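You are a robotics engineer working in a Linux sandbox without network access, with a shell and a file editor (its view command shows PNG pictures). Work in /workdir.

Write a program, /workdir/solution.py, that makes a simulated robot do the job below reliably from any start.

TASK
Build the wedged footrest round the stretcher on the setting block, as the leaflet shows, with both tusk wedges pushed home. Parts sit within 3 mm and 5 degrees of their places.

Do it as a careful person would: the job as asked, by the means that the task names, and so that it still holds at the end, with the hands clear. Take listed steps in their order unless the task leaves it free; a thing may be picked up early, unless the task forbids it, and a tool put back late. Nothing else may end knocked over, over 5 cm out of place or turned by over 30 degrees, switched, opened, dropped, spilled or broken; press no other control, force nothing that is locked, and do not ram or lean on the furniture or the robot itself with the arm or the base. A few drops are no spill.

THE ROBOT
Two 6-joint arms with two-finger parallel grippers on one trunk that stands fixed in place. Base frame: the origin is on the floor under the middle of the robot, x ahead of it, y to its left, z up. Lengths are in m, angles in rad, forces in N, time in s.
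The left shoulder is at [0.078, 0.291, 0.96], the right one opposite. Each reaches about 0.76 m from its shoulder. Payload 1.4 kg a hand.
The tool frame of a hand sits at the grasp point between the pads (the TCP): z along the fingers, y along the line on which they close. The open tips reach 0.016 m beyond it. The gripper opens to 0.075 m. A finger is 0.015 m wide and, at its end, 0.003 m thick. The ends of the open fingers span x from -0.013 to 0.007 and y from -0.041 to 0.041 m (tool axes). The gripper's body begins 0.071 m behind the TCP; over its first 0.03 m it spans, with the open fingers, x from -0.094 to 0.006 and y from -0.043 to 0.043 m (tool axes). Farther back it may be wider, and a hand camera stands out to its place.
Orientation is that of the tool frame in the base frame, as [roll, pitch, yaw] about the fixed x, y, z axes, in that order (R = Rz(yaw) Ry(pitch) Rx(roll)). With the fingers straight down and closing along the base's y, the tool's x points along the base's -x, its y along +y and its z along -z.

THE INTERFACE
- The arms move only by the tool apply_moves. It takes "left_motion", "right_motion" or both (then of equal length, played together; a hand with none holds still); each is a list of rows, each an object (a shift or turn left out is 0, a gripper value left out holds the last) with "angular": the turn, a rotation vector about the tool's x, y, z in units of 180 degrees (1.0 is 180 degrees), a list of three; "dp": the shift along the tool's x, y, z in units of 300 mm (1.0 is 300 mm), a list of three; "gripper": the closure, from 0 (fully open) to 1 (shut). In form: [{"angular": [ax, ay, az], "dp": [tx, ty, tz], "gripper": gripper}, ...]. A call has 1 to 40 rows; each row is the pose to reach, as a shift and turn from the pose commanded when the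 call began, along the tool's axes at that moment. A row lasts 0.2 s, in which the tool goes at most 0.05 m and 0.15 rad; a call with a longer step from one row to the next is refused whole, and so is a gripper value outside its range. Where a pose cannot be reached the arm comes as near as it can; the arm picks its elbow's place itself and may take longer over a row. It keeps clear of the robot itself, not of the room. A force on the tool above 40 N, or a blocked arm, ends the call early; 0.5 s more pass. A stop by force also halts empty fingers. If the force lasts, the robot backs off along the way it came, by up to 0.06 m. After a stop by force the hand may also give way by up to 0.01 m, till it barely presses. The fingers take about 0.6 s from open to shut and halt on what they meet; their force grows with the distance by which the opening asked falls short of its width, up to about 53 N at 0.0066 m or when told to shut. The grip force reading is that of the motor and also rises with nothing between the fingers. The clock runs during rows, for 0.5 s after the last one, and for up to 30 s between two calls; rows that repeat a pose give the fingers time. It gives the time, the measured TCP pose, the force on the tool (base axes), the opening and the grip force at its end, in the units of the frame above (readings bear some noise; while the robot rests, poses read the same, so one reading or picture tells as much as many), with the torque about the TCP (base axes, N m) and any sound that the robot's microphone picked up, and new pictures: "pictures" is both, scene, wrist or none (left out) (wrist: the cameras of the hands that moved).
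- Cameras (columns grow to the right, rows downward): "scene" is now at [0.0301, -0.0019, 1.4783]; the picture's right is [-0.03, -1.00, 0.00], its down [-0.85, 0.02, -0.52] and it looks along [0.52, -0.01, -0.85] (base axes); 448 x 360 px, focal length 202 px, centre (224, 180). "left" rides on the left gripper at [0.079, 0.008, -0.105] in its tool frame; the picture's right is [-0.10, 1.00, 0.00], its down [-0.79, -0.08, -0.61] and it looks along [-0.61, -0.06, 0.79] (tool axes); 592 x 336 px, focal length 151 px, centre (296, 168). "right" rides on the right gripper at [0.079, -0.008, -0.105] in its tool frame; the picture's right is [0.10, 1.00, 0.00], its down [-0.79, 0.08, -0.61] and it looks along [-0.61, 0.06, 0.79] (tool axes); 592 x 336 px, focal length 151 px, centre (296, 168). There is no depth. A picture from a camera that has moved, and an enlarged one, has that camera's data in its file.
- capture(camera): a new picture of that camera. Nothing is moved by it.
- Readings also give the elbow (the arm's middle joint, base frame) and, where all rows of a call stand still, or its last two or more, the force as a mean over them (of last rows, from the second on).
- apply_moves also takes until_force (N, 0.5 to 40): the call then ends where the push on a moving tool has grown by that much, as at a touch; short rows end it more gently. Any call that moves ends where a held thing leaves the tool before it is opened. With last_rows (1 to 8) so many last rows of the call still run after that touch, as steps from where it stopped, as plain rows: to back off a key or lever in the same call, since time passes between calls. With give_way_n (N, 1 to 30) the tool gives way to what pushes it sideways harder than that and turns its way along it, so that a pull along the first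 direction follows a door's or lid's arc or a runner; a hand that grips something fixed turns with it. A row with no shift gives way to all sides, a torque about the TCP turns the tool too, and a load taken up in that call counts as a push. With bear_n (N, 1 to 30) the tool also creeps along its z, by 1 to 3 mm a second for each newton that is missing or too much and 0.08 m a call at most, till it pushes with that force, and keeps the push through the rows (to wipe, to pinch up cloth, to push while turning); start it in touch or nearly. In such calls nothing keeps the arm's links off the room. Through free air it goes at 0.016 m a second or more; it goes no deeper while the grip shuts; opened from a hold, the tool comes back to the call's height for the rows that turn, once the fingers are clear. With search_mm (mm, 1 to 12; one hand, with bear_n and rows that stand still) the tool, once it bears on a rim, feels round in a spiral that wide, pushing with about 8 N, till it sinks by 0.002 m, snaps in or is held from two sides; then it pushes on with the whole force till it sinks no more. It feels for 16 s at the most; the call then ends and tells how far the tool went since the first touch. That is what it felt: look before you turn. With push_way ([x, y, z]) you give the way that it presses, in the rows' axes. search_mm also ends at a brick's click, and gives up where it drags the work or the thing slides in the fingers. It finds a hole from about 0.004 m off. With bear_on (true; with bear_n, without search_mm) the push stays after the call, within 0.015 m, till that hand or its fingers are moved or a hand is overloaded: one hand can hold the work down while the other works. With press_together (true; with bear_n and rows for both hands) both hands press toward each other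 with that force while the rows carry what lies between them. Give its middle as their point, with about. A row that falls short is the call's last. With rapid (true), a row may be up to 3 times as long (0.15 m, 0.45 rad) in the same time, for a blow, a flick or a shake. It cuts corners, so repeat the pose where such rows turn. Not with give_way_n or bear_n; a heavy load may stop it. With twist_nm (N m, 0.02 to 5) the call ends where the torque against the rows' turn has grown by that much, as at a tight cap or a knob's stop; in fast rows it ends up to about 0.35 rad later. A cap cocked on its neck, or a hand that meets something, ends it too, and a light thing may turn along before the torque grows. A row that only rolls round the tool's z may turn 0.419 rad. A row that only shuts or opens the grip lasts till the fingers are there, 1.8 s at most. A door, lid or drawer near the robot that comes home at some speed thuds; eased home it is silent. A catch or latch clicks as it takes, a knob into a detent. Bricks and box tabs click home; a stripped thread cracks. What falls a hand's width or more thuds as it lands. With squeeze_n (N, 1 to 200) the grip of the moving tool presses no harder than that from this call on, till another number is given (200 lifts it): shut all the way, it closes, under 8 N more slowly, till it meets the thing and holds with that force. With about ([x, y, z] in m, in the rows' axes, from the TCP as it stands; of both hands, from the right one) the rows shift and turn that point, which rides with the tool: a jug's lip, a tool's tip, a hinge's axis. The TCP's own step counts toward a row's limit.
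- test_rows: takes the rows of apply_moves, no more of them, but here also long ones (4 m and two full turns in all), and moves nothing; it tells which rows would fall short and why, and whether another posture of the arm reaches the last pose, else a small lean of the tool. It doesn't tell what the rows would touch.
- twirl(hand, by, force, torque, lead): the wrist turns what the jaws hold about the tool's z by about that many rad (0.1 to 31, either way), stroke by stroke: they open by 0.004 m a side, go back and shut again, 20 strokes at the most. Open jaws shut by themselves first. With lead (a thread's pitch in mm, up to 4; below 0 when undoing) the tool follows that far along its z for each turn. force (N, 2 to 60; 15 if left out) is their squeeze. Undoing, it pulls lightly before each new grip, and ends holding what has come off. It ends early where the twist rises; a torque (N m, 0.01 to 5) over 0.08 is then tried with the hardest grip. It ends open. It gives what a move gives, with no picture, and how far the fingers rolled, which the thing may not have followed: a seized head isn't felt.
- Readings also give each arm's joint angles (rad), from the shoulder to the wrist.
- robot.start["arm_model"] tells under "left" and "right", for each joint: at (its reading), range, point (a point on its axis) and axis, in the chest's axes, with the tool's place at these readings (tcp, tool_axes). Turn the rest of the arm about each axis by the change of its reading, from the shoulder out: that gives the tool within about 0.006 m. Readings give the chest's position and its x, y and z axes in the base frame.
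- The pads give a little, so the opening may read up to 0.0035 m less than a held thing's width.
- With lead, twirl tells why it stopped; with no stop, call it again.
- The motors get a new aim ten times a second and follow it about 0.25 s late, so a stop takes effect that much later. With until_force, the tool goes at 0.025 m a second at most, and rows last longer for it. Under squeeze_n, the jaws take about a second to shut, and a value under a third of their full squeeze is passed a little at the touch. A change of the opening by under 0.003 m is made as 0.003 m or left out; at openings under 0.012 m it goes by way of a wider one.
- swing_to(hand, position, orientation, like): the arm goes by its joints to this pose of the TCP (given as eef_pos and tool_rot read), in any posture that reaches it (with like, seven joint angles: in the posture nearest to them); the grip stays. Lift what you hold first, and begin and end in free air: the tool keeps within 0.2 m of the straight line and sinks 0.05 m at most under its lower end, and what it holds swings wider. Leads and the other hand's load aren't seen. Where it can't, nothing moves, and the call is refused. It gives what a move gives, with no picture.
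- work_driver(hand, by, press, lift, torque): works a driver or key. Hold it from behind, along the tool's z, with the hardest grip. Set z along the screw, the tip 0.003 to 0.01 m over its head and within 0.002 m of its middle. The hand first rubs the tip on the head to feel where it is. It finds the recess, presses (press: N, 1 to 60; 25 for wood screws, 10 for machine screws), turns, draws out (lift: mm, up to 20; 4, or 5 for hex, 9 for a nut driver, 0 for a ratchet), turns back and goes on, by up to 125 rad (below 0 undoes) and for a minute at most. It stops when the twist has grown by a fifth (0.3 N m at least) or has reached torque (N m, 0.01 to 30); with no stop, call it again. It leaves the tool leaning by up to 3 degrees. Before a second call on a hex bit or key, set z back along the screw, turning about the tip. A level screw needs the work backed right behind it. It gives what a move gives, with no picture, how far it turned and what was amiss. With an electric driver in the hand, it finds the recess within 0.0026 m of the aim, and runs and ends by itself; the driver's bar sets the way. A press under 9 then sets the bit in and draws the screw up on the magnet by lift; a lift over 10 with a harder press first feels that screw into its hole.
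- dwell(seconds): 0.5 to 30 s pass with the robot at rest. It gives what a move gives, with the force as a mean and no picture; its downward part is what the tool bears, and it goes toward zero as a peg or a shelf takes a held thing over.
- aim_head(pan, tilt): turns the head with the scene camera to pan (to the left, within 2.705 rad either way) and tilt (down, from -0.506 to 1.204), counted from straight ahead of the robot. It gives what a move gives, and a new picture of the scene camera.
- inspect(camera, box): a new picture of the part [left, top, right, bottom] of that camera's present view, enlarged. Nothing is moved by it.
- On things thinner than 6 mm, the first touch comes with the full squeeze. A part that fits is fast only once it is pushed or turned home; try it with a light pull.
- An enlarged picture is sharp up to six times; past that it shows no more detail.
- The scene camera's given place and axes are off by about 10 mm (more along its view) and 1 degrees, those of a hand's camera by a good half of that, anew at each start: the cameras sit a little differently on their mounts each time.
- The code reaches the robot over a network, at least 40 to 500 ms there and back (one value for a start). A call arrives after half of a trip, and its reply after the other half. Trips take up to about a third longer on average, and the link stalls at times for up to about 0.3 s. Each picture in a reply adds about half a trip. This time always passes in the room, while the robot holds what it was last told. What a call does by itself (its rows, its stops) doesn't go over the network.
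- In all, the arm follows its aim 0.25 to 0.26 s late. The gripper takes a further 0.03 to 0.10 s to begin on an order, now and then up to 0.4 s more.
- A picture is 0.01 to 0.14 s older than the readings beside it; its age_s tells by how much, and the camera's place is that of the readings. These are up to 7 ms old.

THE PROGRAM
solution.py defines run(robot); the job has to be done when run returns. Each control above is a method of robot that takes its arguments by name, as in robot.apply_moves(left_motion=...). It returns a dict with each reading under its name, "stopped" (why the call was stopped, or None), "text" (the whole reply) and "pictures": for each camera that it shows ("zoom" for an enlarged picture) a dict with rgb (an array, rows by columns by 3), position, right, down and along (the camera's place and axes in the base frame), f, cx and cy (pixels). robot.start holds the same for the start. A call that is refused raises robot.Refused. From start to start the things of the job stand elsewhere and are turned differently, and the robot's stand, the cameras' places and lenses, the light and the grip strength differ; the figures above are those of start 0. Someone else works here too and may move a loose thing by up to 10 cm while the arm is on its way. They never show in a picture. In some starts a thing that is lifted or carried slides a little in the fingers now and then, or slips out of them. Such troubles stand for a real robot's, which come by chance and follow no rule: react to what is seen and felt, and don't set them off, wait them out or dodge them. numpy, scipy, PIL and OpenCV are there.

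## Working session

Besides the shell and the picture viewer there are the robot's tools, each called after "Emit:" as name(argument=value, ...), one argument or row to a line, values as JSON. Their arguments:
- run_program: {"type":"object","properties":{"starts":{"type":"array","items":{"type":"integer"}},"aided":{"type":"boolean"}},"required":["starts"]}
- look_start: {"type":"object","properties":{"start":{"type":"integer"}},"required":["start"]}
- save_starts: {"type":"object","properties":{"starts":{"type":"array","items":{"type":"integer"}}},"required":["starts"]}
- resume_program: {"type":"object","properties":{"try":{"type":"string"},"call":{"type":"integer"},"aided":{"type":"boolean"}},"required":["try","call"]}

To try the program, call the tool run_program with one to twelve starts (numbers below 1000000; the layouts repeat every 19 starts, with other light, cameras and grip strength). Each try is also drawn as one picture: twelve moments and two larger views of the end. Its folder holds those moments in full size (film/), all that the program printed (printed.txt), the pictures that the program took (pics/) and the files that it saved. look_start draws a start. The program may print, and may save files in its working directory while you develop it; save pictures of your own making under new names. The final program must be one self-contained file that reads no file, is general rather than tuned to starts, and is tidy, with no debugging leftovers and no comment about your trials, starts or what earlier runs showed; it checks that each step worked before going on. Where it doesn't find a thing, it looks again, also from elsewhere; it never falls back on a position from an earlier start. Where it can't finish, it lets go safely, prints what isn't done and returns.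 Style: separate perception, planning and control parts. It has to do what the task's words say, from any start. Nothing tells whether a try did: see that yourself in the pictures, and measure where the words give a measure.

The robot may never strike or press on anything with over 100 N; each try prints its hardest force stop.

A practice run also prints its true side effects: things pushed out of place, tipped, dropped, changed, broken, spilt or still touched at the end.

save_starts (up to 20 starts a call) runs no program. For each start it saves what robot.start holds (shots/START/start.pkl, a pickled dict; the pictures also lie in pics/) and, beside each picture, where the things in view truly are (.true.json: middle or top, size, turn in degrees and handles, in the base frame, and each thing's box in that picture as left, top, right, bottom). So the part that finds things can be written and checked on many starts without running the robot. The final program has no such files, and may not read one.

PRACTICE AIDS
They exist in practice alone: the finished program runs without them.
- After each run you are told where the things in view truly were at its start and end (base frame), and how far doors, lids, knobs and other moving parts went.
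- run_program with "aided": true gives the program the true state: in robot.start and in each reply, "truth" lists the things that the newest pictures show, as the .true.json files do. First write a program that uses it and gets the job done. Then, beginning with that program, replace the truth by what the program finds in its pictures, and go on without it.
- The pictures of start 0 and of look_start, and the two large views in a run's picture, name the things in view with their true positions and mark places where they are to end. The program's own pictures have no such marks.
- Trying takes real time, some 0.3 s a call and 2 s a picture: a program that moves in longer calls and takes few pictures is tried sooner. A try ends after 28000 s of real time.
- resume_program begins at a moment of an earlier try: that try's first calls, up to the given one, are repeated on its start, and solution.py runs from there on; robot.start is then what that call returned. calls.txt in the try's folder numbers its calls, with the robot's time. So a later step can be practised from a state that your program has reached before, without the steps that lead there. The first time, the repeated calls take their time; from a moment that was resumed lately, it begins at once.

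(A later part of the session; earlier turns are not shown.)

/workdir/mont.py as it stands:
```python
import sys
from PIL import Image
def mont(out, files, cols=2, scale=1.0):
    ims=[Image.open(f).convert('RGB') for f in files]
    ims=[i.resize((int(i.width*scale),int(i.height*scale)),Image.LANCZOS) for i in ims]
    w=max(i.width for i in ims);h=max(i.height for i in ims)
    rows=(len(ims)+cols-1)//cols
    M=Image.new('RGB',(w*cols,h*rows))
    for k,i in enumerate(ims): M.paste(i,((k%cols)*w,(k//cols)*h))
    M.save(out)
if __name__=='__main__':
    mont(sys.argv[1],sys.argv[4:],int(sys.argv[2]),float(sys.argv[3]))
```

```bash
cd /workdir && cat src/p_plan.py src/s_job.py
```

```text
# ======================================================================================
# Planning: grips and ways
# ======================================================================================

FAR = 40 * MM
PAD = 8 * MM
TRAVEL_HEIGHT = 0.905
LEAST_ROOM = 0.08


def gaps(points, things):
    """About how far each point is from the nearest of the things, up to FAR."""
    flat = points.reshape(-1, 3)
    result = np.full(len(flat), FAR)
    low, high = flat.min(axis=0) - FAR, flat.max(axis=0) + FAR
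    for thing in things:
        world = thing.world
        corners = apply(world, thing.shape.box_corners())
        if np.any((corners.min(axis=0) > high) | (corners.max(axis=0) < low)):
            continue
        local = apply(inverse(world), flat)
        near = np.flatnonzero(np.all((local > thing.shape.low - FAR) & (local < thing.shape.high + FAR), axis=1))
        for planes in thing.shape.solids if len(near) else ():
            result[near] = np.minimum(result[near], (local[near] @ planes[:, :3].T + planes[:, 3]).max(axis=1))
    return result.reshape(points.shape[:-1])


def grips_of(kind):
    """All the tool's poses on a part of this kind, in the part's axes, and how far off the best hold each is."""
    yaw = 0 if kind.across is Y else np.pi / 2
    grips = [pose(hold, hand_turn(yaw + flip, tilt)) @ pose(-PAD * Z) for hold in kind.holds
             for flip in ([0, np.pi] if kind.turns == 1 else [0]) for tilt in np.arange(-90, 91, 10) * DEG]
    grips = np.array(grips)
    return grips, np.linalg.norm((grips @ pose(PAD * Z))[:, :3, 3] - kind.holds[0], axis=1)


def fill_in(corners, stride=12 * MM):
    """The poses along straight ways from corner to corner."""
    poses = list(corners[:1])
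    for start, end in zip(corners, corners[1:]):
        poses += between(start, end, int(np.linalg.norm(end[:3, 3] - start[:3, 3]) / stride) + 1)
    return np.array(poses)


class Move:
    """How a part gets to a goal: by which arm and grip, and by which shifts it leaves and, backward, arrives.

    At the goal the part may have to lean by a turn about its long axis, for the arm to reach so far.
    """

    def __init__(self, part, arm, grip, goal, lean, way_out, way_in):
        self.part, self.arm, self.grip, self.goal, self.lean = part, arm, grip, goal, lean
        self.way_out, self.way_in = way_out, way_in


class Planner:
    def __init__(self, rig, bench):
        self.rig, self.bench, self.trunk = rig, bench, Frame(np.eye(4), TRUNK)

    def hand_gap(self, arm, angles, opening, things):
        """For each set of angles, how much room the arm has beyond a margin that grows away from the fingertips."""
        frames = arm.frames(angles)
        hand = np.vstack([PALM.skin, apply(arm.camera.local, CAMERA.skin),
                          *(shape.skin + sign * opening / 2 * Y for sign, shape in FINGERS.items())])
        links = [apply(frames[:, index], link.shape.skin) for index, link in enumerate(arm.links, 1)]
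        points = np.concatenate([apply(frames[:, 6], hand), *links[1:]], axis=1)
        margins = np.full(points.shape[1], 12 * MM)
        margins[:len(hand)] = 1.2 * MM + 0.04 * (16 * MM - hand[:, 2])
        return (np.minimum(gaps(points, [*things, self.trunk]), points[..., 2] - TABLE) - margins).min(axis=1)

    def climb(self, arm, tool, shifts, top=TRAVEL_HEIGHT):
        """The tool's corners through the shifts and then up to the top, drawn in as far as the arm needs."""
        corners = [tool] + [shifted(tool, shift) for shift in shifts]
        inward = unit((arm.chain.base[:3, 3] - tool[:3, 3]) * (1, 1, 0))
        up = max(top - corners[-1][2, 3], 20 * MM) * Z
        tops = np.array([shifted(corners[-1], up + pull * inward) for pull in np.arange(0, 0.1, 0.01)])
        return corners + [tops[np.argmax(arm.angles_for(tops)[1] > LEAST_ROOM)]]

    def is_clear(self, arm, corners, opening, things):
        angles, room = arm.angles_for(fill_in(corners))
        return (room.min() > LEAST_ROOM and self.hand_gap(arm, angles[:1], opening, things)[0] > 0
                and self.hand_gap(arm, angles, opening, things).min() > 0)

    def ways_out(self, part, things):
        """The shifts by which the part can leave its place: straight up, or first aside."""
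        load = np.vstack([apply(other.world, other.shape.skin) for other in self.bench.parts if other.rides_on(part)])
        things = [thing for thing in things if not thing.rides_on(part) and thing is not part.parent]
        needed = min(3 * MM, gaps(load, things).min() - 0.5 * MM)
        height = (30 if part.parent is None else 40) * MM * Z
        asides = [distance * rotation(angle * Z) @ X + 4 * MM * Z
                  for distance in np.arange(15, 100, 15) * MM for angle in np.arange(16) * np.pi / 8]
        ways = []
        for way in [[height]] + [[4 * MM * Z, aside, aside + height] for aside in asides]:
            shifts = fill_in([pose(shift) for shift in (0 * Z, *way, way[-1] + 0.06 * Z)], 8 * MM)[:, :3, 3]
            least = gaps(load + shifts[:, None], things).min(axis=1)
            if least.min() > needed and least[-8:].min() > (needed if len(way) == 1 else 8 * MM):
                ways.append(way)
                if len(way) == 1 or len(ways) == 4:
                    break
        return ways

    def plan(self, part, goal, way_in, arms=None, before=None, after=None, leans=(0,)):
        """The handiest move of the part to the goal pose, among the things before and after; or None."""
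        kind, start = part.kind, part.world
        before = self.bench.things() if before is None else before
        after = [thing for thing in (before if after is None else after) if not thing.rides_on(part)]
        ways_out = self.ways_out(part, before)
        grips, off_centre = grips_of(kind)
        same = np.array([[goal @ other @ inverse(own) for other in kind.symmetries] for own in kind.symmetries])
        leaned = np.array([[turned_about(goal, goal[:3, 3], lean * goal[:3, 0]) @ other for other in kind.symmetries]
                           for lean in leans])
        options = []
        for arm in arms or self.rig.arms:
            takes = start @ kind.symmetries @ grips[:, None]
            gives = leaned.reshape(-1, 4, 4) @ grips[:, None]
            take_costs = self.costs(arm, takes, kind, 30 * MM)
            give_costs = self.costs(arm, gives, kind, way_in[-1][2]) + np.repeat(np.abs(leans), len(kind.symmetries)) * 25
            totals = take_costs.min(axis=1) + give_costs.min(axis=1) + off_centre * 25
            options += [(totals[index], arm, grips[index], takes[index], take_costs[index], gives[index], give_costs[index])
                        for index in np.flatnonzero(np.isfinite(totals))]

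        def ranked(costs):
            return [index for index in np.argsort(costs)[:14] if np.isfinite(costs[index])]

        for _, arm, grip, takes, take_costs, gives, give_costs in sorted(options, key=lambda option: option[0]):
            give = next((index for index in ranked(give_costs)
                         if self.is_clear(arm, self.climb(arm, gives[index], way_in), kind.width, after)
                         and self.is_clear(arm, self.climb(arm, gives[index], [20 * MM * Z]), kind.width + 6 * MM, after)),
                        None)
            for take in ranked(take_costs) if give is not None else ():
                if not self.is_clear(arm, self.climb(arm, takes[take], [30 * MM * Z]), kind.opening, before):
                    continue
                others = [thing for thing in before if not thing.rides_on(part)]
                for way_out in ways_out:
                    if self.is_clear(arm, self.climb(arm, takes[take], way_out), kind.width, others):
                        lean, other = divmod(give, len(kind.symmetries))
                        return Move(part, arm, kind.symmetries[take] @ grip, same[take, other],
                                    leans[lean] * goal[:3, 0], way_out, way_in)
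        return None

    def costs(self, arm, tools, kind, rise):
        """How awkward the tool poses are for the arm; infinite where it doesn't reach them."""
        room = np.minimum(arm.angles_for(tools)[1], arm.angles_for(pose(rise * Z) @ tools)[1])
        tilt = np.arctan2(-tools[..., 2, 0], -tools[..., 2, 2])
        costs = np.abs(tilt - 10 * DEG) + 4 * np.maximum(0.4 - room, 0)
        return np.where((room > LEAST_ROOM) & (np.abs(tilt) < 75 * DEG), costs, np.inf)

    def route(self, arm, tool, opening):
        """Joint angles that lead the arm, with what it holds, to the tool pose."""
        end, room = arm.angles_for(tool)
        if room < 0:
            raise Trouble(f"the {arm.side} arm does not reach that far")
        held = [part for part in self.bench.parts if part.rides_on(arm.hand)]
        things = [thing for thing in self.bench.things() if thing not in held] + self.rig.other(arm).all_parts()
        load = [apply(inverse(arm.hand.world) @ part.world, part.shape.skin[::3]) for part in held]

        def slack(vias):
            corners = [arm.angles, *vias, end]
            angles = np.vstack([np.linspace(a, b, int(np.abs(b - a).max() / 0.06) + 2) for a, b in zip(corners, corners[1:])])
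            tools = arm.frames(angles)[:, 6]
            free = self.hand_gap(arm, angles, opening, things)
            for skin in load:
                points = apply(tools, skin)
                free = np.minimum(free, np.minimum(gaps(points, [*things, self.trunk]), points[..., 2] - TABLE).min(axis=1))
            way = np.r_[0, np.cumsum(np.linalg.norm(np.diff(tools[:, :3, 3], axis=0), axis=1))]
            wanted = np.minimum(np.minimum(free[0] + 0.1 * way, free[-1] + 0.1 * (way[-1] - way)) - 3 * MM, 18 * MM)
            return (free - wanted).min(), (free - min(free[0], free[-1], 3 * MM)).min()

        random, best = np.random.default_rng(0), (-np.inf, None)
        ends = arm.frames(np.array([arm.angles, end]))[:, 6]
        for attempt in range(150):
            vias = []
            if attempt:
                shifts = random.uniform((-0.12, -0.06, 0), (0.03, 0.06, 0.14), (2, 3)) * min(1, 0.3 + attempt / 15)
                vias, room = arm.angles_for(np.array([shifted(*pair) for pair in zip(ends, shifts)]))
                if room.min() < LEAST_ROOM:
                    continue
            spare, least = slack(vias)
            if spare >= 0:
                return [*vias, end]
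            if least >= -1 * MM and spare > best[0]:
                best = spare, [*vias, end]
        if best[1] is None:
            raise Trouble(f"no free way for the {arm.side} arm")
        return best[1]


# ======================================================================================
# Planning: the steps of the leaflet
# ======================================================================================

class Job:
    def __init__(self, robot):
        self.rig, self.bench = Rig(robot), Bench()
        self.eyes, self.planner = Eyes(self.rig, self.bench), Planner(self.rig, self.bench)
        self.skills = Skills(self.rig, self.bench, self.eyes, self.planner)

    def prepare(self):
        for arm in self.rig.arms:
            self.eyes.calibrate(arm)
        self.rig.travel({arm: [arm.angles_for(self.skills.resting_pose(arm))[0]] for arm in self.rig.arms})
        self.survey()

    def fit_legs(self):
        stretcher, seats, home = self.bench.stretcher, {}, self.bench.stretcher.world
        for arm in self.rig.arms:
            end = -arm.sign
            leg = max(self.bench.loose(LEG), key=lambda part: arm.sign * part.world[1, 3])
            outward = end * 60 * MM * stretcher.world[:3, 0]
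            move = self.planner.plan(leg, stretcher.world @ place_of(LEG, end), [outward, outward + 30 * MM * Z], [arm])
            seats[arm] = inverse(stretcher.world) @ move.goal
            self.skills.pick(move)
            self.skills.thread_leg(arm, seats[arm])
        self.skills.close_legs(seats, home)

    def fit(self, kind, end=0, side=0):
        seat = place_of(kind, end, side)
        goal = self.bench.stretcher.world @ seat
        leans = np.array([0, 3, 6, 9]) * DEG if kind in (RAIL, TREAD) else (0,)
        for part in sorted(self.bench.loose(kind), key=lambda part: np.linalg.norm(part.world[:3, 3] - goal[:3, 3])):
            move = self.planner.plan(part, goal, [(kind.rise + 12 * MM) * Z], leans=leans)
            if move:
                break
        else:
            raise Trouble(f"no way to bring a {kind.name} to its place")
        seat = inverse(self.bench.stretcher.world) @ move.goal
        self.skills.park(self.rig.other(move.arm))
        self.skills.pick(move)
        self.skills.insert(move, seat)

    def build(self):
        self.prepare()
        self.fit_legs()
        for end in (1, -1):
            self.fit(WEDGE, end)
        for side in (1, -1):
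            self.fit(RAIL, side=side)
        for end, side in itertools.product((1, -1), (1, -1)):
            self.fit(PEG, end, side)
        for side in (1, -1):
            self.fit(TREAD, side=side)
        for arm in self.rig.arms:
            self.skills.park(arm)


def run(robot):
    try:
        Job(robot).build()
    except Trouble as trouble:
        print("Not done:", trouble)
```

```bash
cd /workdir && cat src/r_skill.py; cat dev/build.py dev/rec.py dev/dbg.py dev/lib.py
```

```text
# ======================================================================================
# Control: taking, carrying and seating parts
# ======================================================================================

class Skills:
    def __init__(self, rig, bench, eyes, planner):
        self.rig, self.bench, self.eyes, self.planner = rig, bench, eyes, planner

    def go(self, arm, tool, opening=None):
        route = self.planner.route(arm, tool, max(arm.opening, opening or 0))
        self.rig.travel({arm: route}, opening)

    @staticmethod
    def resting_pose(arm):
        return pose((0.15, arm.sign * 0.55, 1.0), hand_turn(arm.sign * 60 * DEG, 0))

    def park(self, arm):
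        if np.linalg.norm(difference(self.resting_pose(arm), arm.hand.world)[:3]) > 0.05:
            self.go(arm, self.resting_pose(arm))

    @staticmethod
    def corners(*things):
        return np.vstack([apply(thing.world, thing.shape.box_corners()) for thing in things])

    def follow(self, arm, corners):
        """Along the corners: slowly while near things, faster on the last stretch."""
        arm.lag = np.zeros(6)
        for corner in corners[:-1]:
            self.rig.move({arm: corner}, 6 * MM)
        self.rig.move({arm: corners[-1]}, 20 * MM)

    def lower(self, arm, tool, heights, tolerance):
        """Down through the heights over the tool pose; it stays at the last one till the hand is on its line."""
        for index, height in enumerate([*heights, *[heights[-1]] * 5]):
            if index >= len(heights) and arm.miss(shifted(tool, height * Z)) < tolerance:
                break
            too_low = arm.hand.world[2, 3] < tool[2, 3] + height - 1.5 * MM
            self.rig.move({arm: shifted(tool, height * Z)}, 4 * MM, FREE if index < len(heights) or too_low else LEVEL)

    def pick(self, move):
        arm, part, kind = move.arm, move.part, move.part.kind
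        base = part.parent or part
        self.go(arm, self.planner.climb(arm, part.world @ move.grip, [30 * MM * Z])[-1], kind.opening)
        self.eyes.look(arm, self.corners(base, part), doubts={base: 3})
        above = self.corners(part)[:, 2].max() - apply(part.world @ move.grip, 16 * MM * Z)[2]
        self.rig.move({arm: shifted(part.world @ move.grip, (above + 12 * MM) * Z)}, 15 * MM)
        self.eyes.look(arm, self.corners(base, part), [self.corners(part)] if base is not part else [])
        self.lower(arm, part.world @ move.grip, [above + 5 * MM], 1.5 * MM)
        self.lower(arm, part.world @ move.grip, [4 * MM, 0], 1.0 * MM)
        self.rig.set_opening([arm], 0)
        if not -4.5 * MM < arm.opening - kind.width < 2 * MM:
            raise Trouble(f"the fingers missed the {kind.name}")
        self.take_over(arm, part)
        self.follow(arm, self.planner.climb(arm, arm.hand.world, move.way_out, self.carry_height(arm))[1:])
        self.eyes.look(arm, self.corners(part), doubts={part: 3})

    def take_over(self, arm, part):
        """The part rides in the hand from now on, flat between the pads."""
        part.attach(arm.hand)
        across = part.local[:3, :3] @ part.kind.across
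        if part.kind is PEG:
            across = unit(Y - part.local[:3, 2] * part.local[1, 2])
        local = turned_about(part.local, np.zeros(3), np.cross(across, Y) * np.sign(across[1]))
        part.local, arm.held = shifted(local, -local[1, 3] * Y), part

    def carry_height(self, arm):
        hanging = arm.hand.world[2, 3] - self.corners(arm.held)[:, 2].min()
        return max(TRAVEL_HEIGHT, TABLE + 0.095 + hanging)

    def release(self, arms, parent=None):
        """Stop pushing, then open the fingers a little."""
        opening = max(arm.opening for arm in arms) + 8 * MM
        for arm in arms:
            arm.held.attach(parent)
            arm.held, arm.lag = None, np.zeros(6)
        self.rig.move({arm: arm.hand.world for arm in arms}, 5 * MM, HELD)
        self.rig.set_opening(arms, opening)

    def withdraw(self, arm):
        self.follow(arm, self.planner.climb(arm, arm.hand.world, [30 * MM * Z])[1:])

    def stand(self, arm, place, anchor=None):
        """Bring the held part down on the table at the place, which may be given in an anchor's axes."""
        part = arm.held
        tool = lambda: (anchor.world @ place if anchor else place) @ inverse(part.local)
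        near = [part, anchor] if anchor else [part]
        self.go(arm, self.planner.climb(arm, tool(), [30 * MM * Z], tool()[2, 3] + 0.09)[-1])
        self.eyes.look(arm, self.corners(*near), doubts={part: 2})
        self.rig.move({arm: shifted(tool(), 16 * MM * Z)}, 10 * MM)
        self.eyes.look(arm, self.corners(*near), scene=bool(anchor))
        self.lower(arm, tool(), [10 * MM, 6 * MM, 3 * MM], 0.8 * MM)
        for _ in range(4):
            self.rig.move({arm: shifted(tool(), -2 * MM * Z)}, 2 * MM)
            if arm.hand.world[2, 3] < tool()[2, 3] + 0.7 * MM:
                break

    def leg_pose(self, arm, seat, out, stretcher=None):
        """The tool pose with the held leg so far out from its seat."""
        stretcher = self.bench.stretcher.world if stretcher is None else stretcher
        return stretcher @ shifted(seat, np.sign(seat[0, 3]) * out * X) @ inverse(arm.held.local)

    def leg_error(self, arm, seat):
        error = difference(inverse(self.bench.stretcher.world) @ arm.held.world, seat)
        return np.r_[error[0] * np.sign(seat[0, 3]), error[1:]]

    def slide(self, tools, squeeze=0, free=LEVEL):
        """Move legs that stand on the table, bearing on it lightly and toward the stretcher's middle."""
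        middle = self.bench.stretcher.world[:3, 3]
        forces = {arm: -0.9 * Z + squeeze * unit((middle - arm.held.world[:3, 3]) * (1, 1, 0)) for arm in tools}
        for arm, tool in tools.items():
            if arm.hand.world[2, 3] > tool[2, 3] + 0.8 * MM:
                arm.lag[2] -= 1.5 * MM
        self.rig.move(tools, 3 * MM, free, forces)

    def thread_leg(self, arm, seat):
        """Stand the held leg before the tenon and slide it over the tenon's end."""
        stretcher, leg = self.bench.stretcher, arm.held
        self.stand(arm, shifted(seat, np.sign(seat[0, 3]) * 60 * MM * X), stretcher)
        for attempt in range(5):
            for out in (57, 55):
                self.slide({arm: self.leg_pose(arm, seat, out * MM)})
            self.eyes.look(arm, self.corners(leg, stretcher), slack=1.5, scene=True)
            for _ in range(5):
                error = self.leg_error(arm, seat)
                print('LINE', error * [1e3, 1e3, 1e3, 57.3, 57.3, 57.3])
                if abs(error[1]) < 0.7 * MM and error[2] < 0.9 * MM:
                    break
                self.slide({arm: self.leg_pose(arm, seat, 54 * MM)})
            for out in (51, 48, 44, 40):
                self.slide({arm: self.leg_pose(arm, seat, out * MM)})
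                print('STEP', self.leg_error(arm, seat) * [1e3, 1e3, 1e3, 57.3, 57.3, 57.3])
            self.eyes.look(arm, self.corners(leg, stretcher), doubts={stretcher: 4}, slack=1.5, scene=True)
            print('THREAD', self.leg_error(arm, seat) * [1e3, 1e3, 1e3, 57.3, 57.3, 57.3])
            if self.leg_error(arm, seat)[0] < 46 * MM:
                return
            arm.lag[:2] = 0
        raise Trouble("a leg does not go on its tenon")

    def close_legs(self, seats, home):
        """Both hands slide their legs up to the shoulders, and leave the stretcher at its home."""
        stretcher, axis = self.bench.stretcher, home[:3, 0]

        def astray():
            return axis @ (stretcher.world[:3, 3] - home[:3, 3])

        def tools(out):
            centred = shifted(stretcher.world, -astray() * axis)
            return {arm: self.leg_pose(arm, seat, out, centred) for arm, seat in seats.items()}

        for out in (32, 24, 16, 8, 3):
            self.slide(tools(out * MM))
        for attempt in range(5):
            for _ in range(3):
                self.slide(tools(0), 4 + attempt)
                common = np.mean([arm.lag[:3] @ axis for arm in seats])
                for arm in seats:
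                    arm.lag[:3] += (common - arm.lag[:3] @ axis) * axis
            for arm in seats:
                self.eyes.look(arm, self.corners(arm.held, stretcher), doubts={stretcher: 4}, slack=2, scene=True)
                print('CLOSE', arm.side, self.leg_error(arm, seats[arm]) * [1e3, 1e3, 1e3, 57.3, 57.3, 57.3], astray() * 1e3)
            if abs(astray()) < 1.2 * MM and all(self.leg_error(arm, seat)[0] < 1 * MM for arm, seat in seats.items()):
                break
        self.release(list(seats), stretcher)
        for arm in seats:
            self.withdraw(arm)
            self.eyes.look(arm, self.corners(*self.bench.all(LEG)), doubts={leg: 3 for leg in self.bench.all(LEG)}, scene=True)
            print('LEGS', [leg.local[:3, 3] * 1e3 for leg in self.bench.all(LEG)], astray() * 1e3)

    def insert(self, move, seat):
        """Lower the held part into its seat, which is given in the stretcher's axes."""
        arm, part, kind, stretcher = move.arm, move.part, move.part.kind, self.bench.stretcher

        def tool(height=0):
            place = stretcher.world @ seat
            place = turned_about(place, place[:3, 3] + (kind.rise + kind.shape.low[2]) * Z, move.lean)
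            return shifted(place @ inverse(part.local), height * Z)

        def errors():
            return difference(inverse(stretcher.world) @ part.world, seat)

        def look(**options):
            site = apply(stretcher.world @ seat, kind.shape.box_corners())
            close = [np.vstack([site, self.corners(part)])] if kind in (WEDGE, PEG) else []
            self.eyes.look(arm, self.corners(part, stretcher, *self.bench.all(LEG)), close, **options)
            print('INS', kind.name, errors() * [1e3, 1e3, 1e3, 57.3, 57.3, 57.3])

        self.go(arm, self.planner.climb(arm, tool(), [(kind.rise + 14 * MM) * Z])[-1])
        look(doubts={part: 2})
        self.rig.move({arm: tool(kind.rise + 13 * MM)}, 6 * MM)
        look(scene=True)
        self.lower(arm, tool(kind.rise), [9 * MM, 6 * MM, 3 * MM], 0.7 * MM)
        look(scene=True)
        for height in np.arange(kind.rise, -8 * MM, -5 * MM):
            self.rig.move({arm: tool(height)}, 2 * MM, 0.5 * LEVEL)
            print('   down', round(height * 1e3), errors() * [1e3, 1e3, 1e3, 57.3, 57.3, 57.3], arm.force)
        look(slack=2, scene=True)
        if kind is WEDGE:
            arm.lag = np.zeros(6)
            for force in (6, 12, 18, 24):
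                self.rig.move({arm: tool(0)}, 6 * MM, HELD, {arm: -force * Z})
                print('   push', force, errors() * [1e3, 1e3, 1e3, 57.3, 57.3, 57.3], arm.force)
                look(slack=4, scene=True)
        self.release([arm], stretcher)
        self.withdraw(arm)
        look(doubts={part: 4}, scene=True)
import sys,os
src=''.join(open(f'/workdir/src/{f}.py').read() for f in open('/workdir/dev/order.txt').read().split() if os.path.exists(f'/workdir/src/{f}.py'))
if 'final' not in sys.argv:
    src+=open('/workdir/dev/rec.py').read()+f"\nAIDED_SURVEY={'aided' in sys.argv}; SHOW_MOVES={'moves' in sys.argv}\n"+open('/workdir/dev/dbg.py').read()
    for a in sys.argv[1:]:
        if a.endswith('.py'): src+=open(a).read()
open('/workdir/solution.py','w').write(src); compile(src,'s','exec'); print(len(src.splitlines()),'lines')


import pickle as _pickle, time as _time, zlib as _zlib
np.set_printoptions(precision=4, suppress=True, linewidth=170)
class Rec:
    """dev only: records every call"""
    def __init__(s, robot):
        s.r=robot; s.start=robot.start; s.Refused=robot.Refused; s.log=[]; s.tag={}; s.note('start',{},robot.start)
    def note(s,name,kw,r):
        d={k:v for k,v in r.items() if k!='pictures'}
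        d['pictures']={c:{k:(cv2.imencode('.png',np.ascontiguousarray(v[...,:3]))[1] if k=='rgb' else v) for k,v in p.items()} for c,p in (r.get('pictures') or {}).items()}
        s.log.append(dict(name=name,kw=kw,r=d,tag=dict(getattr(s,'tag',{}))))
    def __getattr__(s,name):
        f=getattr(s.r,name)
        def call(**kw):
            r=f(**kw); s.note(name,kw,r); return r
        return call
    def save(s): _pickle.dump(s.log,open('log.pkl','wb'))


import sys as _sys, traceback as _tb
_G={}
def _overlay(fit,view):
    im=view.rgb[...,::-1].copy()
    for e in fit.edges:
        if e.view is view and hasattr(e,'found'):
            for p,ww in zip(e.pixels,e.misses(1.2)[1]):
                cv2.circle(im,(int(p[0]*16),int(p[1]*16)),14,(0,200,0) if ww>0.45 else (255,0,255),-1,cv2.LINE_AA,4)
    return im
def _six(d): return np.round(np.r_[d[:3]*1e3,d[3:]/DEG],1)
def _wrap(cls,name,before=None,after=None):
    f=getattr(cls,name)
    def g(self,*a,**k):
        c=before(self,*a,**k) if before else None
        r=f(self,*a,**k)
        if after: after(self,r,c,*a,**k)
        return r
    setattr(cls,name,g)
def _n(): return len(_G['rec'].log)-1
def _save(fit,tag=''):
    ims=[_overlay(fit,v) for v in fit.views]; h=max(i.shape[0] for i in ims)
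    cv2.imwrite(f'ov_{_n():04d}{tag}.jpg',np.hstack([np.pad(i,((0,h-i.shape[0]),(0,0),(0,0))) for i in ims]),[cv2.IMWRITE_JPEG_QUALITY,85])
def _after_look(self,fit,t0,arm,*a,**k):
    _save(fit)
    _G.setdefault('looks',[]).append(dict(n=_n(),arm=arm.side,hand=arm.hand.local,mount=arm.camera.local,opening=arm.opening,head=stepped(self.head.local,fit.unknowns[self.head]@fit.state[fit.part_of(self.head)]) if self.head in fit.unknowns else None,
        cams=['scene' if v.camera is self.head else 'hand' for v in fit.views],screens=[[f.world for f in a.all_parts()] for a in self.rig.arms],
        parts=[(p.name,p.world,'hand' if p.parent is arm.hand else 'other' if p.parent is not None and not isinstance(p.parent,Part) else p.parent and p.parent.name) for p in self.bench.parts]))
    sup=' '.join(f'{p.name[:3]}:{fit.support(p)[0]:.2f}/{fit.support(p)[1]}' for p in fit.things if fit.support(p)[1])
    mv=' '.join(f'{f.name[:3]}{_six(difference(f.local,fit.starts[f]))}' for f in fit.unknowns if f.name and np.abs(_six(difference(f.local,fit.starts[f]))).max()>1.2)
    print(f'[{_n()}] look {arm.side[0]} hand{_six(difference(arm.hand.local,fit.starts[arm.hand]))} {sup} | {mv} ({_time.time()-t0:.1f}s)')
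_wrap(Eyes,'look',lambda *a,**k:_time.time(),_after_look)
def _after_move(self,r,c,tools,*a,**k):
    if _G.get('moves'): print(f'[{_n()}]   move',*[f'{arm.side[0]} err{_six(difference(arm.hand.world,t))} lag{_six(arm.lag)}' for arm,t in tools.items()])
_wrap(Rig,'move',None,_after_move)
_wrap(Rig,'set_opening',None,lambda s,r,c,arms,o:print(f'[{_n()}] opening',o,[a.opening for a in arms]))
_wrap(Eyes,'calibrate',None,lambda s,r,c,arm:print('mount',arm.side,_six(difference(arm.camera.local,arm.given_mount))))
def _after_plan(self,m,t0,part,*a,**k):
    t=m and m.part.world@m.grip; g=m and m.goal@m.grip
    print(f'[{_n()}] plan',part.name,np.round(part.world[:3,3]*1e3),m and (m.arm.side,np.round(m.grip[:3,3]*1e3),'tilt',round(np.arctan2(-t[2,0],-t[2,2])/DEG),'yaw',round(yaw_of(t@pose(turn=POINTING_DOWN))/DEG),round(yaw_of(g@pose(turn=POINTING_DOWN))/DEG),'lean',round(np.linalg.norm(m.lean)/DEG),len(m.way_out)),f'({_time.time()-t0:.1f}s)')
_wrap(Planner,'plan',lambda *a,**k:_time.time(),_after_plan)
KINDS={'leg board':LEG,'tenoned stretcher':STRETCHER,'notched rail':RAIL,'tread board':TREAD,'peg holder':HOLDER,'tusk wedge':WEDGE,'walnut peg':PEG}
def truth_bench(bench,truth):
    bench.parts=[Part(KINDS[t['name']],upright(t['centre'],t['yaw']*DEG)) for t in truth if t['name'] in KINDS]
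    if not bench.all(HOLDER):
        a,b=[w.world for w in bench.all(WEDGE)]; bench.parts.append(Part(HOLDER,upright(np.r_[(a[:2,3]+b[:2,3])/2-0.0028*a[:2,0],0.749],yaw_of(a))))
    for p in bench.all(PEG)+bench.all(WEDGE): p.attach(bench.all(HOLDER)[0])
    s=bench.stretcher.world
    bench.fixtures+=[Frame(s,BLOCK),Frame(pose(s[:3,3]*(1,1,0)),Shape().add_box((150,360),(-300,300),(740,790)).add_box((210,360),(-300,300),(740,1010)))]
def _aided_survey(self):
    truth_bench(self.bench,list({tuple(t['centre']):t for l in _G['rec'].log for t in l['r'].get('truth',[])}.values()))
    views=[self.eyes.view_of(None,Skills.corners(*g)) for g in ([p for p in self.bench.parts if p.world[1,3]>-0.05],[p for p in self.bench.parts if p.world[1,3]<0.05])]
    fit=Fit(views,self.bench.parts,{self.eyes.head:spread(10,1.2)}).explore([self.eyes.head]).refine(); _save(fit)
    print('scene',fit.support(),_six(difference(self.eyes.head.local,fit.starts[self.eyes.head])))
if not hasattr(Job,'survey') or AIDED_SURVEY: Job.survey=_aided_survey
_run=run
def run(robot):
    _sys.stdout=open('dbg.txt','w',buffering=1); _G['rec']=R=Rec(robot); _G['moves']=SHOW_MOVES; t=_time.time()
    try: _run(R)
    except Exception: print(_tb.format_exc())
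    finally:
        R.save(); _pickle.dump(_G.get('looks',[]),open('looks.pkl','wb')); print('END',_n(),round(_time.time()-t))
import json,sys,glob,pickle,time,os
for _f in open('/workdir/dev/order.txt').read().split():
    if os.path.exists(f'/workdir/src/{_f}.py'): exec(compile(open(f'/workdir/src/{_f}.py').read(),_f,'exec'))
np.set_printoptions(precision=4, suppress=True, linewidth=160)
_v=open('/workdir/dev/vt.py').read()
exec(_v[_v.index('def load(path)'):].replace("exec(open('/workdir/src/k_kin.py').read())",''))
exec(open('/workdir/dev/aid.py').read())
```

```bash
cd /workdir && cat dev/vt.py | sed -n '/def load(path)/,$p'; cat dev/aid.py dev/t16.py dev/t17.py dev/t20.py; python3 dev/t16.py; ls; ls runs 2>/dev/null | tail -20; ls shots/0 shots/0/pics
```

```text
def load(path):
    d=json.load(open(path.replace('.png','.json')))
    d['rgb']=cv2.imread(path)[...,::-1].copy()
    d['T']=pose(d['position'],squared(np.array([d['right'],d['down'],d['along']]).T))
    return d
def truth_things(truth,S):
    return [Frame(pose(t['centre'],rotation(Z*t['yaw']*DEG)),S[t['name']],name=t['name']) for t in truth if t['name'] in S]
def overlay(fit,view,scale=1.5):
    im=cv2.resize(view.rgb[...,::-1],None,fx=scale,fy=scale,interpolation=cv2.INTER_CUBIC)
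    for e in fit.edges:
        if e.view is view:
            w=e.misses(1.2)[1] if hasattr(e,'found') else np.zeros(len(e.pixels))
            for p,ww in zip(e.pixels,w):
                q=((p+0.5)*scale-0.5)*16
                cv2.circle(im,(int(q[0]),int(q[1])),18,(0,200,0) if ww>0.45 else (255,0,255),-1,cv2.LINE_AA,4)
    return im
def sheet(ims,path,cols=2):
    h=max(i.shape[0] for i in ims);w=max(i.shape[1] for i in ims);rows=(len(ims)+cols-1)//cols
    M=np.zeros((h*rows,w*cols,3),np.uint8)
    for k,i in enumerate(ims): M[(k//cols)*h:(k//cols)*h+i.shape[0],(k%cols)*w:(k%cols)*w+i.shape[1]]=i
    cv2.imwrite(path,M)
from scipy.spatial import cKDTree
from scipy.spatial.transform import Rotation as Rot
def read(r,h): return pose(r[h+'_eef_pos'],Rot.from_euler('xyz',r[h+'_tool_rot']).as_matrix())
MOUNT={'left':pose([0.0792,0.0077,-0.1048],rotation([-0.4967,-0.5477,1.6018])),'right':pose([0.0792,-0.0077,-0.1048],rotation([-0.5338,-0.4842,1.4153]))}
def shape_fit(fits,make,g,keys,S,iters=4,prior=2.0,reach=(5,3)):
    g0=dict(g)
    for it in range(iters):
        D={}
        for k in keys:
            g2=dict(g);g2[k]+=0.003; S2=make(g2); D[k]={}
            for n in S:
                if len(S2[n].samples)!=len(S[n].samples):
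                    g2[k]-=0.006; S3=make(g2); g2[k]+=0.006
                    D[k][n]=(S[n].samples[:,:3]-S3[n].samples[:,:3])/0.003 if len(S3[n].samples)==len(S[n].samples) else 0*S[n].samples[:,:3]
                else: D[k][n]=(S2[n].samples[:,:3]-S[n].samples[:,:3])/0.003
                D[k][n][np.abs(D[k][n]).max(1)>0.005]=0
        trees={n:cKDTree(S[n].samples[:,:3]) for n in S}
        H=np.eye(len(keys))/prior**2; b=-np.array([g[k]-g0[k] for k in keys])/prior**2; rs=[]
        for f in fits:
            f.refine(reach); m=len(f.state); A=np.zeros((m+len(keys),)*2); A[:m,:m]=np.eye(m); c=np.r_[-f.state,np.zeros(len(keys))]
            for e in f.edges:
                idx=trees[e.thing.name].query(e.samples[:,:3])[1]
                Jp=np.einsum('ni,nik->nk',e.normal,e.jacobian(f.unknowns))
                gl=np.einsum('ni,nij->nj',e.normal,e.gain)@e.thing.world[:3,:3]
                Js=np.stack([(gl*D[k][e.thing.name][idx]).sum(1) for k in keys],1)
                J=np.hstack([Jp,Js]); gaps,w=e.misses(1.5 if it<iters-2 else 1.0); A+=(J.T*w)@J; c+=(J.T*w)@gaps; rs.append(gaps[w>0.4])
            Ai=np.linalg.inv(A[:m,:m]); H+=A[m:,m:]-A[m:,:m]@Ai@A[:m,m:]; b+=c[m:]-A[m:,:m]@Ai@c[:m]
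        d=np.linalg.solve(H,b)
        for k,v in zip(keys,d): g[k]+=v
        S2=make(g)
        for n in S: S[n].__dict__.update(S2[n].__dict__)
        print('rms',np.concatenate(rs).std(),len(np.concatenate(rs)),np.abs(d).max())
    sd=np.sqrt(np.diag(np.linalg.inv(H)))
    print(', '.join(f'{k}={g[k]:.2f}(±{s:.2f})' for k,s in zip(keys,sd)))
    for f in fits: f.refine((3,))
exec(open('/workdir/src/k_kin.py').read())
def loadlog(run):
    L=pickle.load(open(f'/workdir/runs/{run}/log.pkl','rb'))
    return L
def pic(p):
    p=dict(p)
    if p['rgb'].ndim<3: p['rgb']=cv2.imdecode(p['rgb'],1)
    p['T']=pose(p['position'],squared(np.array([p['right'],p['down'],p['along']]).T)); return p


KINDS={'leg board':LEG,'tenoned stretcher':STRETCHER,'notched rail':RAIL,'tread board':TREAD,'peg holder':HOLDER,'tusk wedge':WEDGE,'walnut peg':PEG}
def truth_parts(truth):
    return [Part(KINDS[t['name']],upright(t['centre'],t['yaw']*DEG)) for t in truth if t['name'] in KINDS]
exec(open('/workdir/dev/lib.py').read())
class Fake:
    def __init__(s,st): s.start=st
def layout(s):
    t=json.load(open(f'/workdir/shots/{s}/pics/000_scene.true.json'))['things']
    for h in MOUNT:
        for x in json.load(open(f'/workdir/shots/{s}/pics/000_{h}.true.json'))['things']:
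            if not any(x['centre']==y['centre'] for y in t): t.append(x)
    return t
if __name__=='__main__':
  for s in range(19):
    t=layout(s); f=lambda n:' '.join(f"({x['centre'][0]*1e3:.0f},{x['centre'][1]*1e3:.0f},{x['yaw']:.0f})" for x in t if x['name']==n)
    print(s,'S',f('tenoned stretcher'),'L',f('leg board'),'R',f('notched rail'),'T',f('tread board'),'H',f('peg holder'),'W',f('tusk wedge'))
import json,pickle,time
exec(open('/workdir/solution.py').read())
def layout(s):
    t=json.load(open(f'/workdir/shots/{s}/pics/000_scene.true.json'))['things']
    for h in ('left','right'):
        for x in json.load(open(f'/workdir/shots/{s}/pics/000_{h}.true.json'))['things']:
            if not any(x['centre']==y['centre'] for y in t): t.append(x)
    return t
class Fake:
    def __init__(s,st): s.start=st; s.log=[0]
def make(s):
    _G['rec']=F=Fake(pickle.load(open(f'/workdir/shots/{s}/start.pkl','rb'))); J=Job(F); truth_bench(J.bench,layout(s)); return J
if __name__=='__main__':
  import sys
  for s in map(int,sys.argv[1:]):
    J=make(s); b=J.bench; st=b.stretcher; print('layout',s)
    def put(m): m.part.parent=None; m.part.local=m.goal; m.part.attach(st)
    for arm in J.rig.arms:
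        end=-arm.sign; leg=max(b.loose(LEG), key=lambda part: arm.sign * part.world[1, 3]); o=end*56*MM*st.world[:3,0]
        m=J.planner.plan(leg,st.world@place_of(LEG,end),[o,o+30*MM*Z],[arm]); 
        leg.local=st.world@place_of(LEG,end); leg.attach(st)
    for kind,end,side in [(WEDGE,1,0),(WEDGE,-1,0),(RAIL,0,1),(RAIL,0,-1)]+[(PEG,e,s) for e in(1,-1) for s in(1,-1)]+[(TREAD,0,1),(TREAD,0,-1)]:
        goal=st.world@place_of(kind,end,side); leans = np.array([0, 3, 6, 9]) * DEG if kind in (RAIL, TREAD) else (0,)
        for part in sorted(b.loose(kind), key=lambda part: np.linalg.norm(part.world[:3, 3] - goal[:3, 3])):
            m=J.planner.plan(part, goal, [(kind.rise + 12 * MM) * Z], leans=leans)
            if m: break
        part.parent=None; part.local=goal; part.attach(st)
exec(open('/workdir/dev/lib.py').read())
L=loadlog(sys.argv[1]); last=None
for i,l in enumerate(L):
    w=[(t['centre'],t['tilt']) for t in l['r'].get('truth',[]) if t['name']==sys.argv[2] and float(sys.argv[3])<t['centre'][2]<float(sys.argv[4])]
    if w and w!=last: print(i,l['r'].get('clock'),w); last=w
0 S (551,0,-90) L (512,180,-86) (600,-232,-74) R (507,-302,4) (499,-423,148) T (503,277,-5) (491,414,-4) H (412,-80,-81) W (395,27,-81) (430,-194,-81)
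1 S (451,50,-90) L (429,239,-106) (473,-190,-69) R (359,-359,162) (344,-264,8) T (410,337,-3) (375,437,8) H (329,-63,-95) W (338,46,-95) (320,-177,-95)
2 S (401,100,-90) L (296,305,-84) (448,-79,-99) R (343,-167,8) (477,-232,-1) T (315,370,-1) (399,516,4) H (298,92,-78) W (276,199,-78) (321,-20,-78)
3 S (551,-150,-90) L (567,29,-94) (563,-381,-80) R (389,-435,59) (609,-158,101) T (481,113,-5) (500,250,6) H (407,-84,-82) W (391,24,-82) (424,-198,-82)
4 S (501,100,-90) L (439,296,-100) (605,-113,-61) R (437,-225,165) (463,-335,-173) T (421,393,-8) (437,497,179) H (382,103,-99) W (399,211,-99) (364,-10,-99)
5 S (451,50,-90) L (420,233,-88) (427,-135,-79) R (373,-253,11) (397,-389,-169) T (490,319,-5) (525,435,9) H (287,-19,-77) W (262,87,-77) (313,-131,-77)
6 S (401,-50,-90) L (387,146,-89) (406,-252,-87) R (402,-345,17) (413,-469,-177) T (338,206,2) (347,351,7) H (275,-13,-122) W (333,79,-122) (215,-111,-122)
7 S (501,0,-90) L (452,230,-98) (555,-211,-98) R (446,-275,0) (519,-409,47) T (416,344,20) (528,112,5) H  W (382,-4,-101) (338,-223,-101)
8 S (501,0,-90) L (443,186,-100) (466,-184,-91) R (418,-244,9) (626,-427,86) T (423,255,0) (414,345,-5) H (328,-52,-88) W (324,57,-88) (333,-166,-88)
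9 S (451,-100,-90) L (534,109,-105) (497,-280,-98) R (378,-371,-12) (423,-528,21) T (403,190,0) (475,292,-11) H (311,-97,-64) W (262,1,-64) (362,-200,-64)
10 S (451,0,-90) L (445,198,-90) (496,-204,-94) R (349,-309,-9) (527,-419,160) T (377,279,-2) (443,405,-11) H (334,25,-118) W (384,122,-118) (281,-77,-118)
11 S (501,50,-90) L (371,199,-88) (410,-175,-62) R (514,-402,20) (409,-276,175) T (467,332,-10) (515,433,179) H (383,37,-91) W (385,146,-91) (381,-78,-91)
12 S (551,0,-90) L (654,176,-86) (555,-235,-52) R (465,-28,-91) (479,-382,-153) T (491,293,0) (563,370,0) H (383,65,-93) W (389,174,-93) (377,-49,-93)
13 S (501,50,-90) L (423,247,-76) (555,-164,-74) R (415,-243,-8) (495,-322,180) T (446,322,0) (453,441,-9) H (372,35,-70) W (335,138,-70) (412,-73,-70)
14 S (551,-50,-90) L (599,147,-84) (508,-287,-57) R (454,12,95) (509,-391,1) T (449,229,3) (484,320,-5) H (345,-44,-91) W (348,65,-91) (342,-159,-91)
15 S (451,-50,-90) L (519,177,-89) (464,-257,-84) R (350,-447,-18) (431,-331,-12) T (381,265,-175) (436,366,-5) H (330,-102,-91) W (332,7,-91) (328,-217,-91)
16 S (451,-100,-90) L (453,77,-96) (338,-304,-73) R (474,-415,-2) (406,-225,12) T (377,181,-2) (378,268,-2) H (331,-9,-85) W (322,99,-85) (341,-124,-85)
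17 S (551,100,-90) L (553,275,-85) (618,-77,-98) R (536,-221,180) (500,-364,11) T (532,389,15) (505,529,-5) H (354,167,-94) W (361,276,-94) (347,52,-94)
18 S (401,0,-90) L (513,176,-95) (466,-206,-54) R (381,-307,6) (329,-365,176) T (398,266,3) (322,363,175) H (221,-117,-87) W (216,-8,-87) (227,-232,-87)
dev
mont.py
pics
runs
shots
solution.py
src
start0
v
002_start0
003_start0
004_start0
005_start0
006_start0
006_start1
006_start4
007_start0
007_start1
007_start4
008_start1
009_start0
010_start0
011_start0
012_start0
013_start0
shots/0:
pics
start.pkl

shots/0/pics:
000_left.json
000_left.png
000_left.true.json
000_right.json
000_right.png
000_right.true.json
000_scene.json
000_scene.png
000_scene.true.json
```

```bash
cd /workdir && python3 mont.py v/a.png 3 1.4 shots/{0,2,3,7,12,17}/pics/000_scene.png; ls runs/007_start0 runs/007_start0/pics | head -40; cat shots/0/pics/000_scene.true.json | head -c 2500; df -h /workdir | tail -1; du -sh runs
```

```text
runs/007_start0:
calls.txt
dbg.txt
film
film.png
log.pkl
pics
printed.txt
solution.py

runs/007_start0/pics:
000_left.json
000_left.png
000_right.json
000_right.png
000_scene.json
000_scene.png
004_scene.json
004_scene.png
005_zoom.json
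005_zoom.png
006_zoom.json
006_zoom.png
007_left.json
007_left.png
008_left.json
008_left.png
010_left.json
010_left.png
011_left.json
011_left.png
012_left.json
012_left.png
015_left.json
015_left.png
017_left.json
017_left.png
019_left.json
019_left.png
022_left.json
{"time_s": 0.0, "things": [{"name": "leg board", "centre": [0.512, 0.18, 0.8], "size": [0.02, 0.136, 0.12], "yaw": -86.0, "tilt": 0, "foot_top_z": [0.74, 0.86], "box": [179, 164, 189, 192]}, {"name": "tusk wedge", "centre": [0.395, 0.027, 0.777], "size": [0.016, 0.012, 0.064], "yaw": -81.0, "tilt": 0, "foot_top_z": [0.745, 0.809], "box": [219, 192, 224, 202]}, {"name": "notched rail", "centre": [0.507, -0.302, 0.756], "size": [0.26, 0.012, 0.032], "yaw": 4.0, "tilt": 0, "foot_top_z": [0.74, 0.772], "box": [291, 148, 311, 203]}, {"name": "tread board", "centre": [0.503, 0.277, 0.749], "size": [0.28, 0.058, 0.018], "yaw": -5.0, "tilt": 0, "foot_top_z": [0.74, 0.758], "box": [149, 179, 171, 211]}, {"name": "leg board", "centre": [0.6, -0.232, 0.8], "size": [0.02, 0.136, 0.12], "yaw": -74.0, "tilt": 0, "foot_top_z": [0.74, 0.86], "box": [270, 129, 294, 171]}, {"name": "tusk wedge", "centre": [0.43, -0.194, 0.777], "size": [0.016, 0.012, 0.064], "yaw": -81.0, "tilt": 0, "foot_top_z": [0.745, 0.809], "box": [274, 182, 281, 192]}, {"name": "notched rail", "centre": [0.499, -0.423, 0.756], "size": [0.26, 0.012, 0.032], "yaw": 148.0, "tilt": 0, "foot_top_z": [0.74, 0.772], "box": [316, 151, 339, 201]}, {"name": "tread board", "centre": [0.491, 0.414, 0.749], "size": [0.28, 0.058, 0.018], "yaw": -4.0, "tilt": 0, "foot_top_z": [0.74, 0.758], "box": [113, 156, 145, 215]}, {"name": "walnut peg", "centre": [0.401, -0.015, 0.766], "size": [0.01, 0.01, 0.04], "yaw": -81.0, "tilt": 0, "foot_top_z": [0.746, 0.786]}, {"name":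 "walnut peg", "centre": [0.409, -0.059, 0.766], "size": [0.01, 0.01, 0.04], "yaw": -81.0, "tilt": 0, "foot_top_z": [0.746, 0.786]}, {"name": "walnut peg", "centre": [0.416, -0.102, 0.766], "size": [0.01, 0.01, 0.04], "yaw": -81.0, "tilt": 0, "foot_top_z": [0.746, 0.786]}, {"name": "walnut peg", "centre": [0.423, -0.145, 0.766], "size": [0.01, 0.01, 0.04], "yaw": -81.0, "tilt": 0, "foot_top_z": [0.746, 0.786]}, {"name": "star knob", "centre": [0.446, -0.56, 0.752], "size": [0.04, 0.035, 0.025], "yaw": 90.0, "tilt": 0, "foot_top_z": [0.74, 0.765], "box": [361, 180, 372, 188]}, {"name": "tenoned stretcher", "centre": [0.551, 0.0, 0.799], "size": [0.284, 0.056, 0.018], "yaw": -90.0, "tilt": 0, "foot_top_z": [0.79, 0.808], "box": [193, 155, 262, 169]}, {"name": "peg holder", "centre": [0.412, -0.08, 0.749], "size": [0.27, 0.048, 0.018], "yaw": -81.0, "tilt": 0, "foot_top_z": [0.74, 0.758], "box": [215, 185, 283, 208]}, {"name": "star knob", "centre": [0.526,/dev/vda        252G  1.9G   80G   3% /
461M	runs
```

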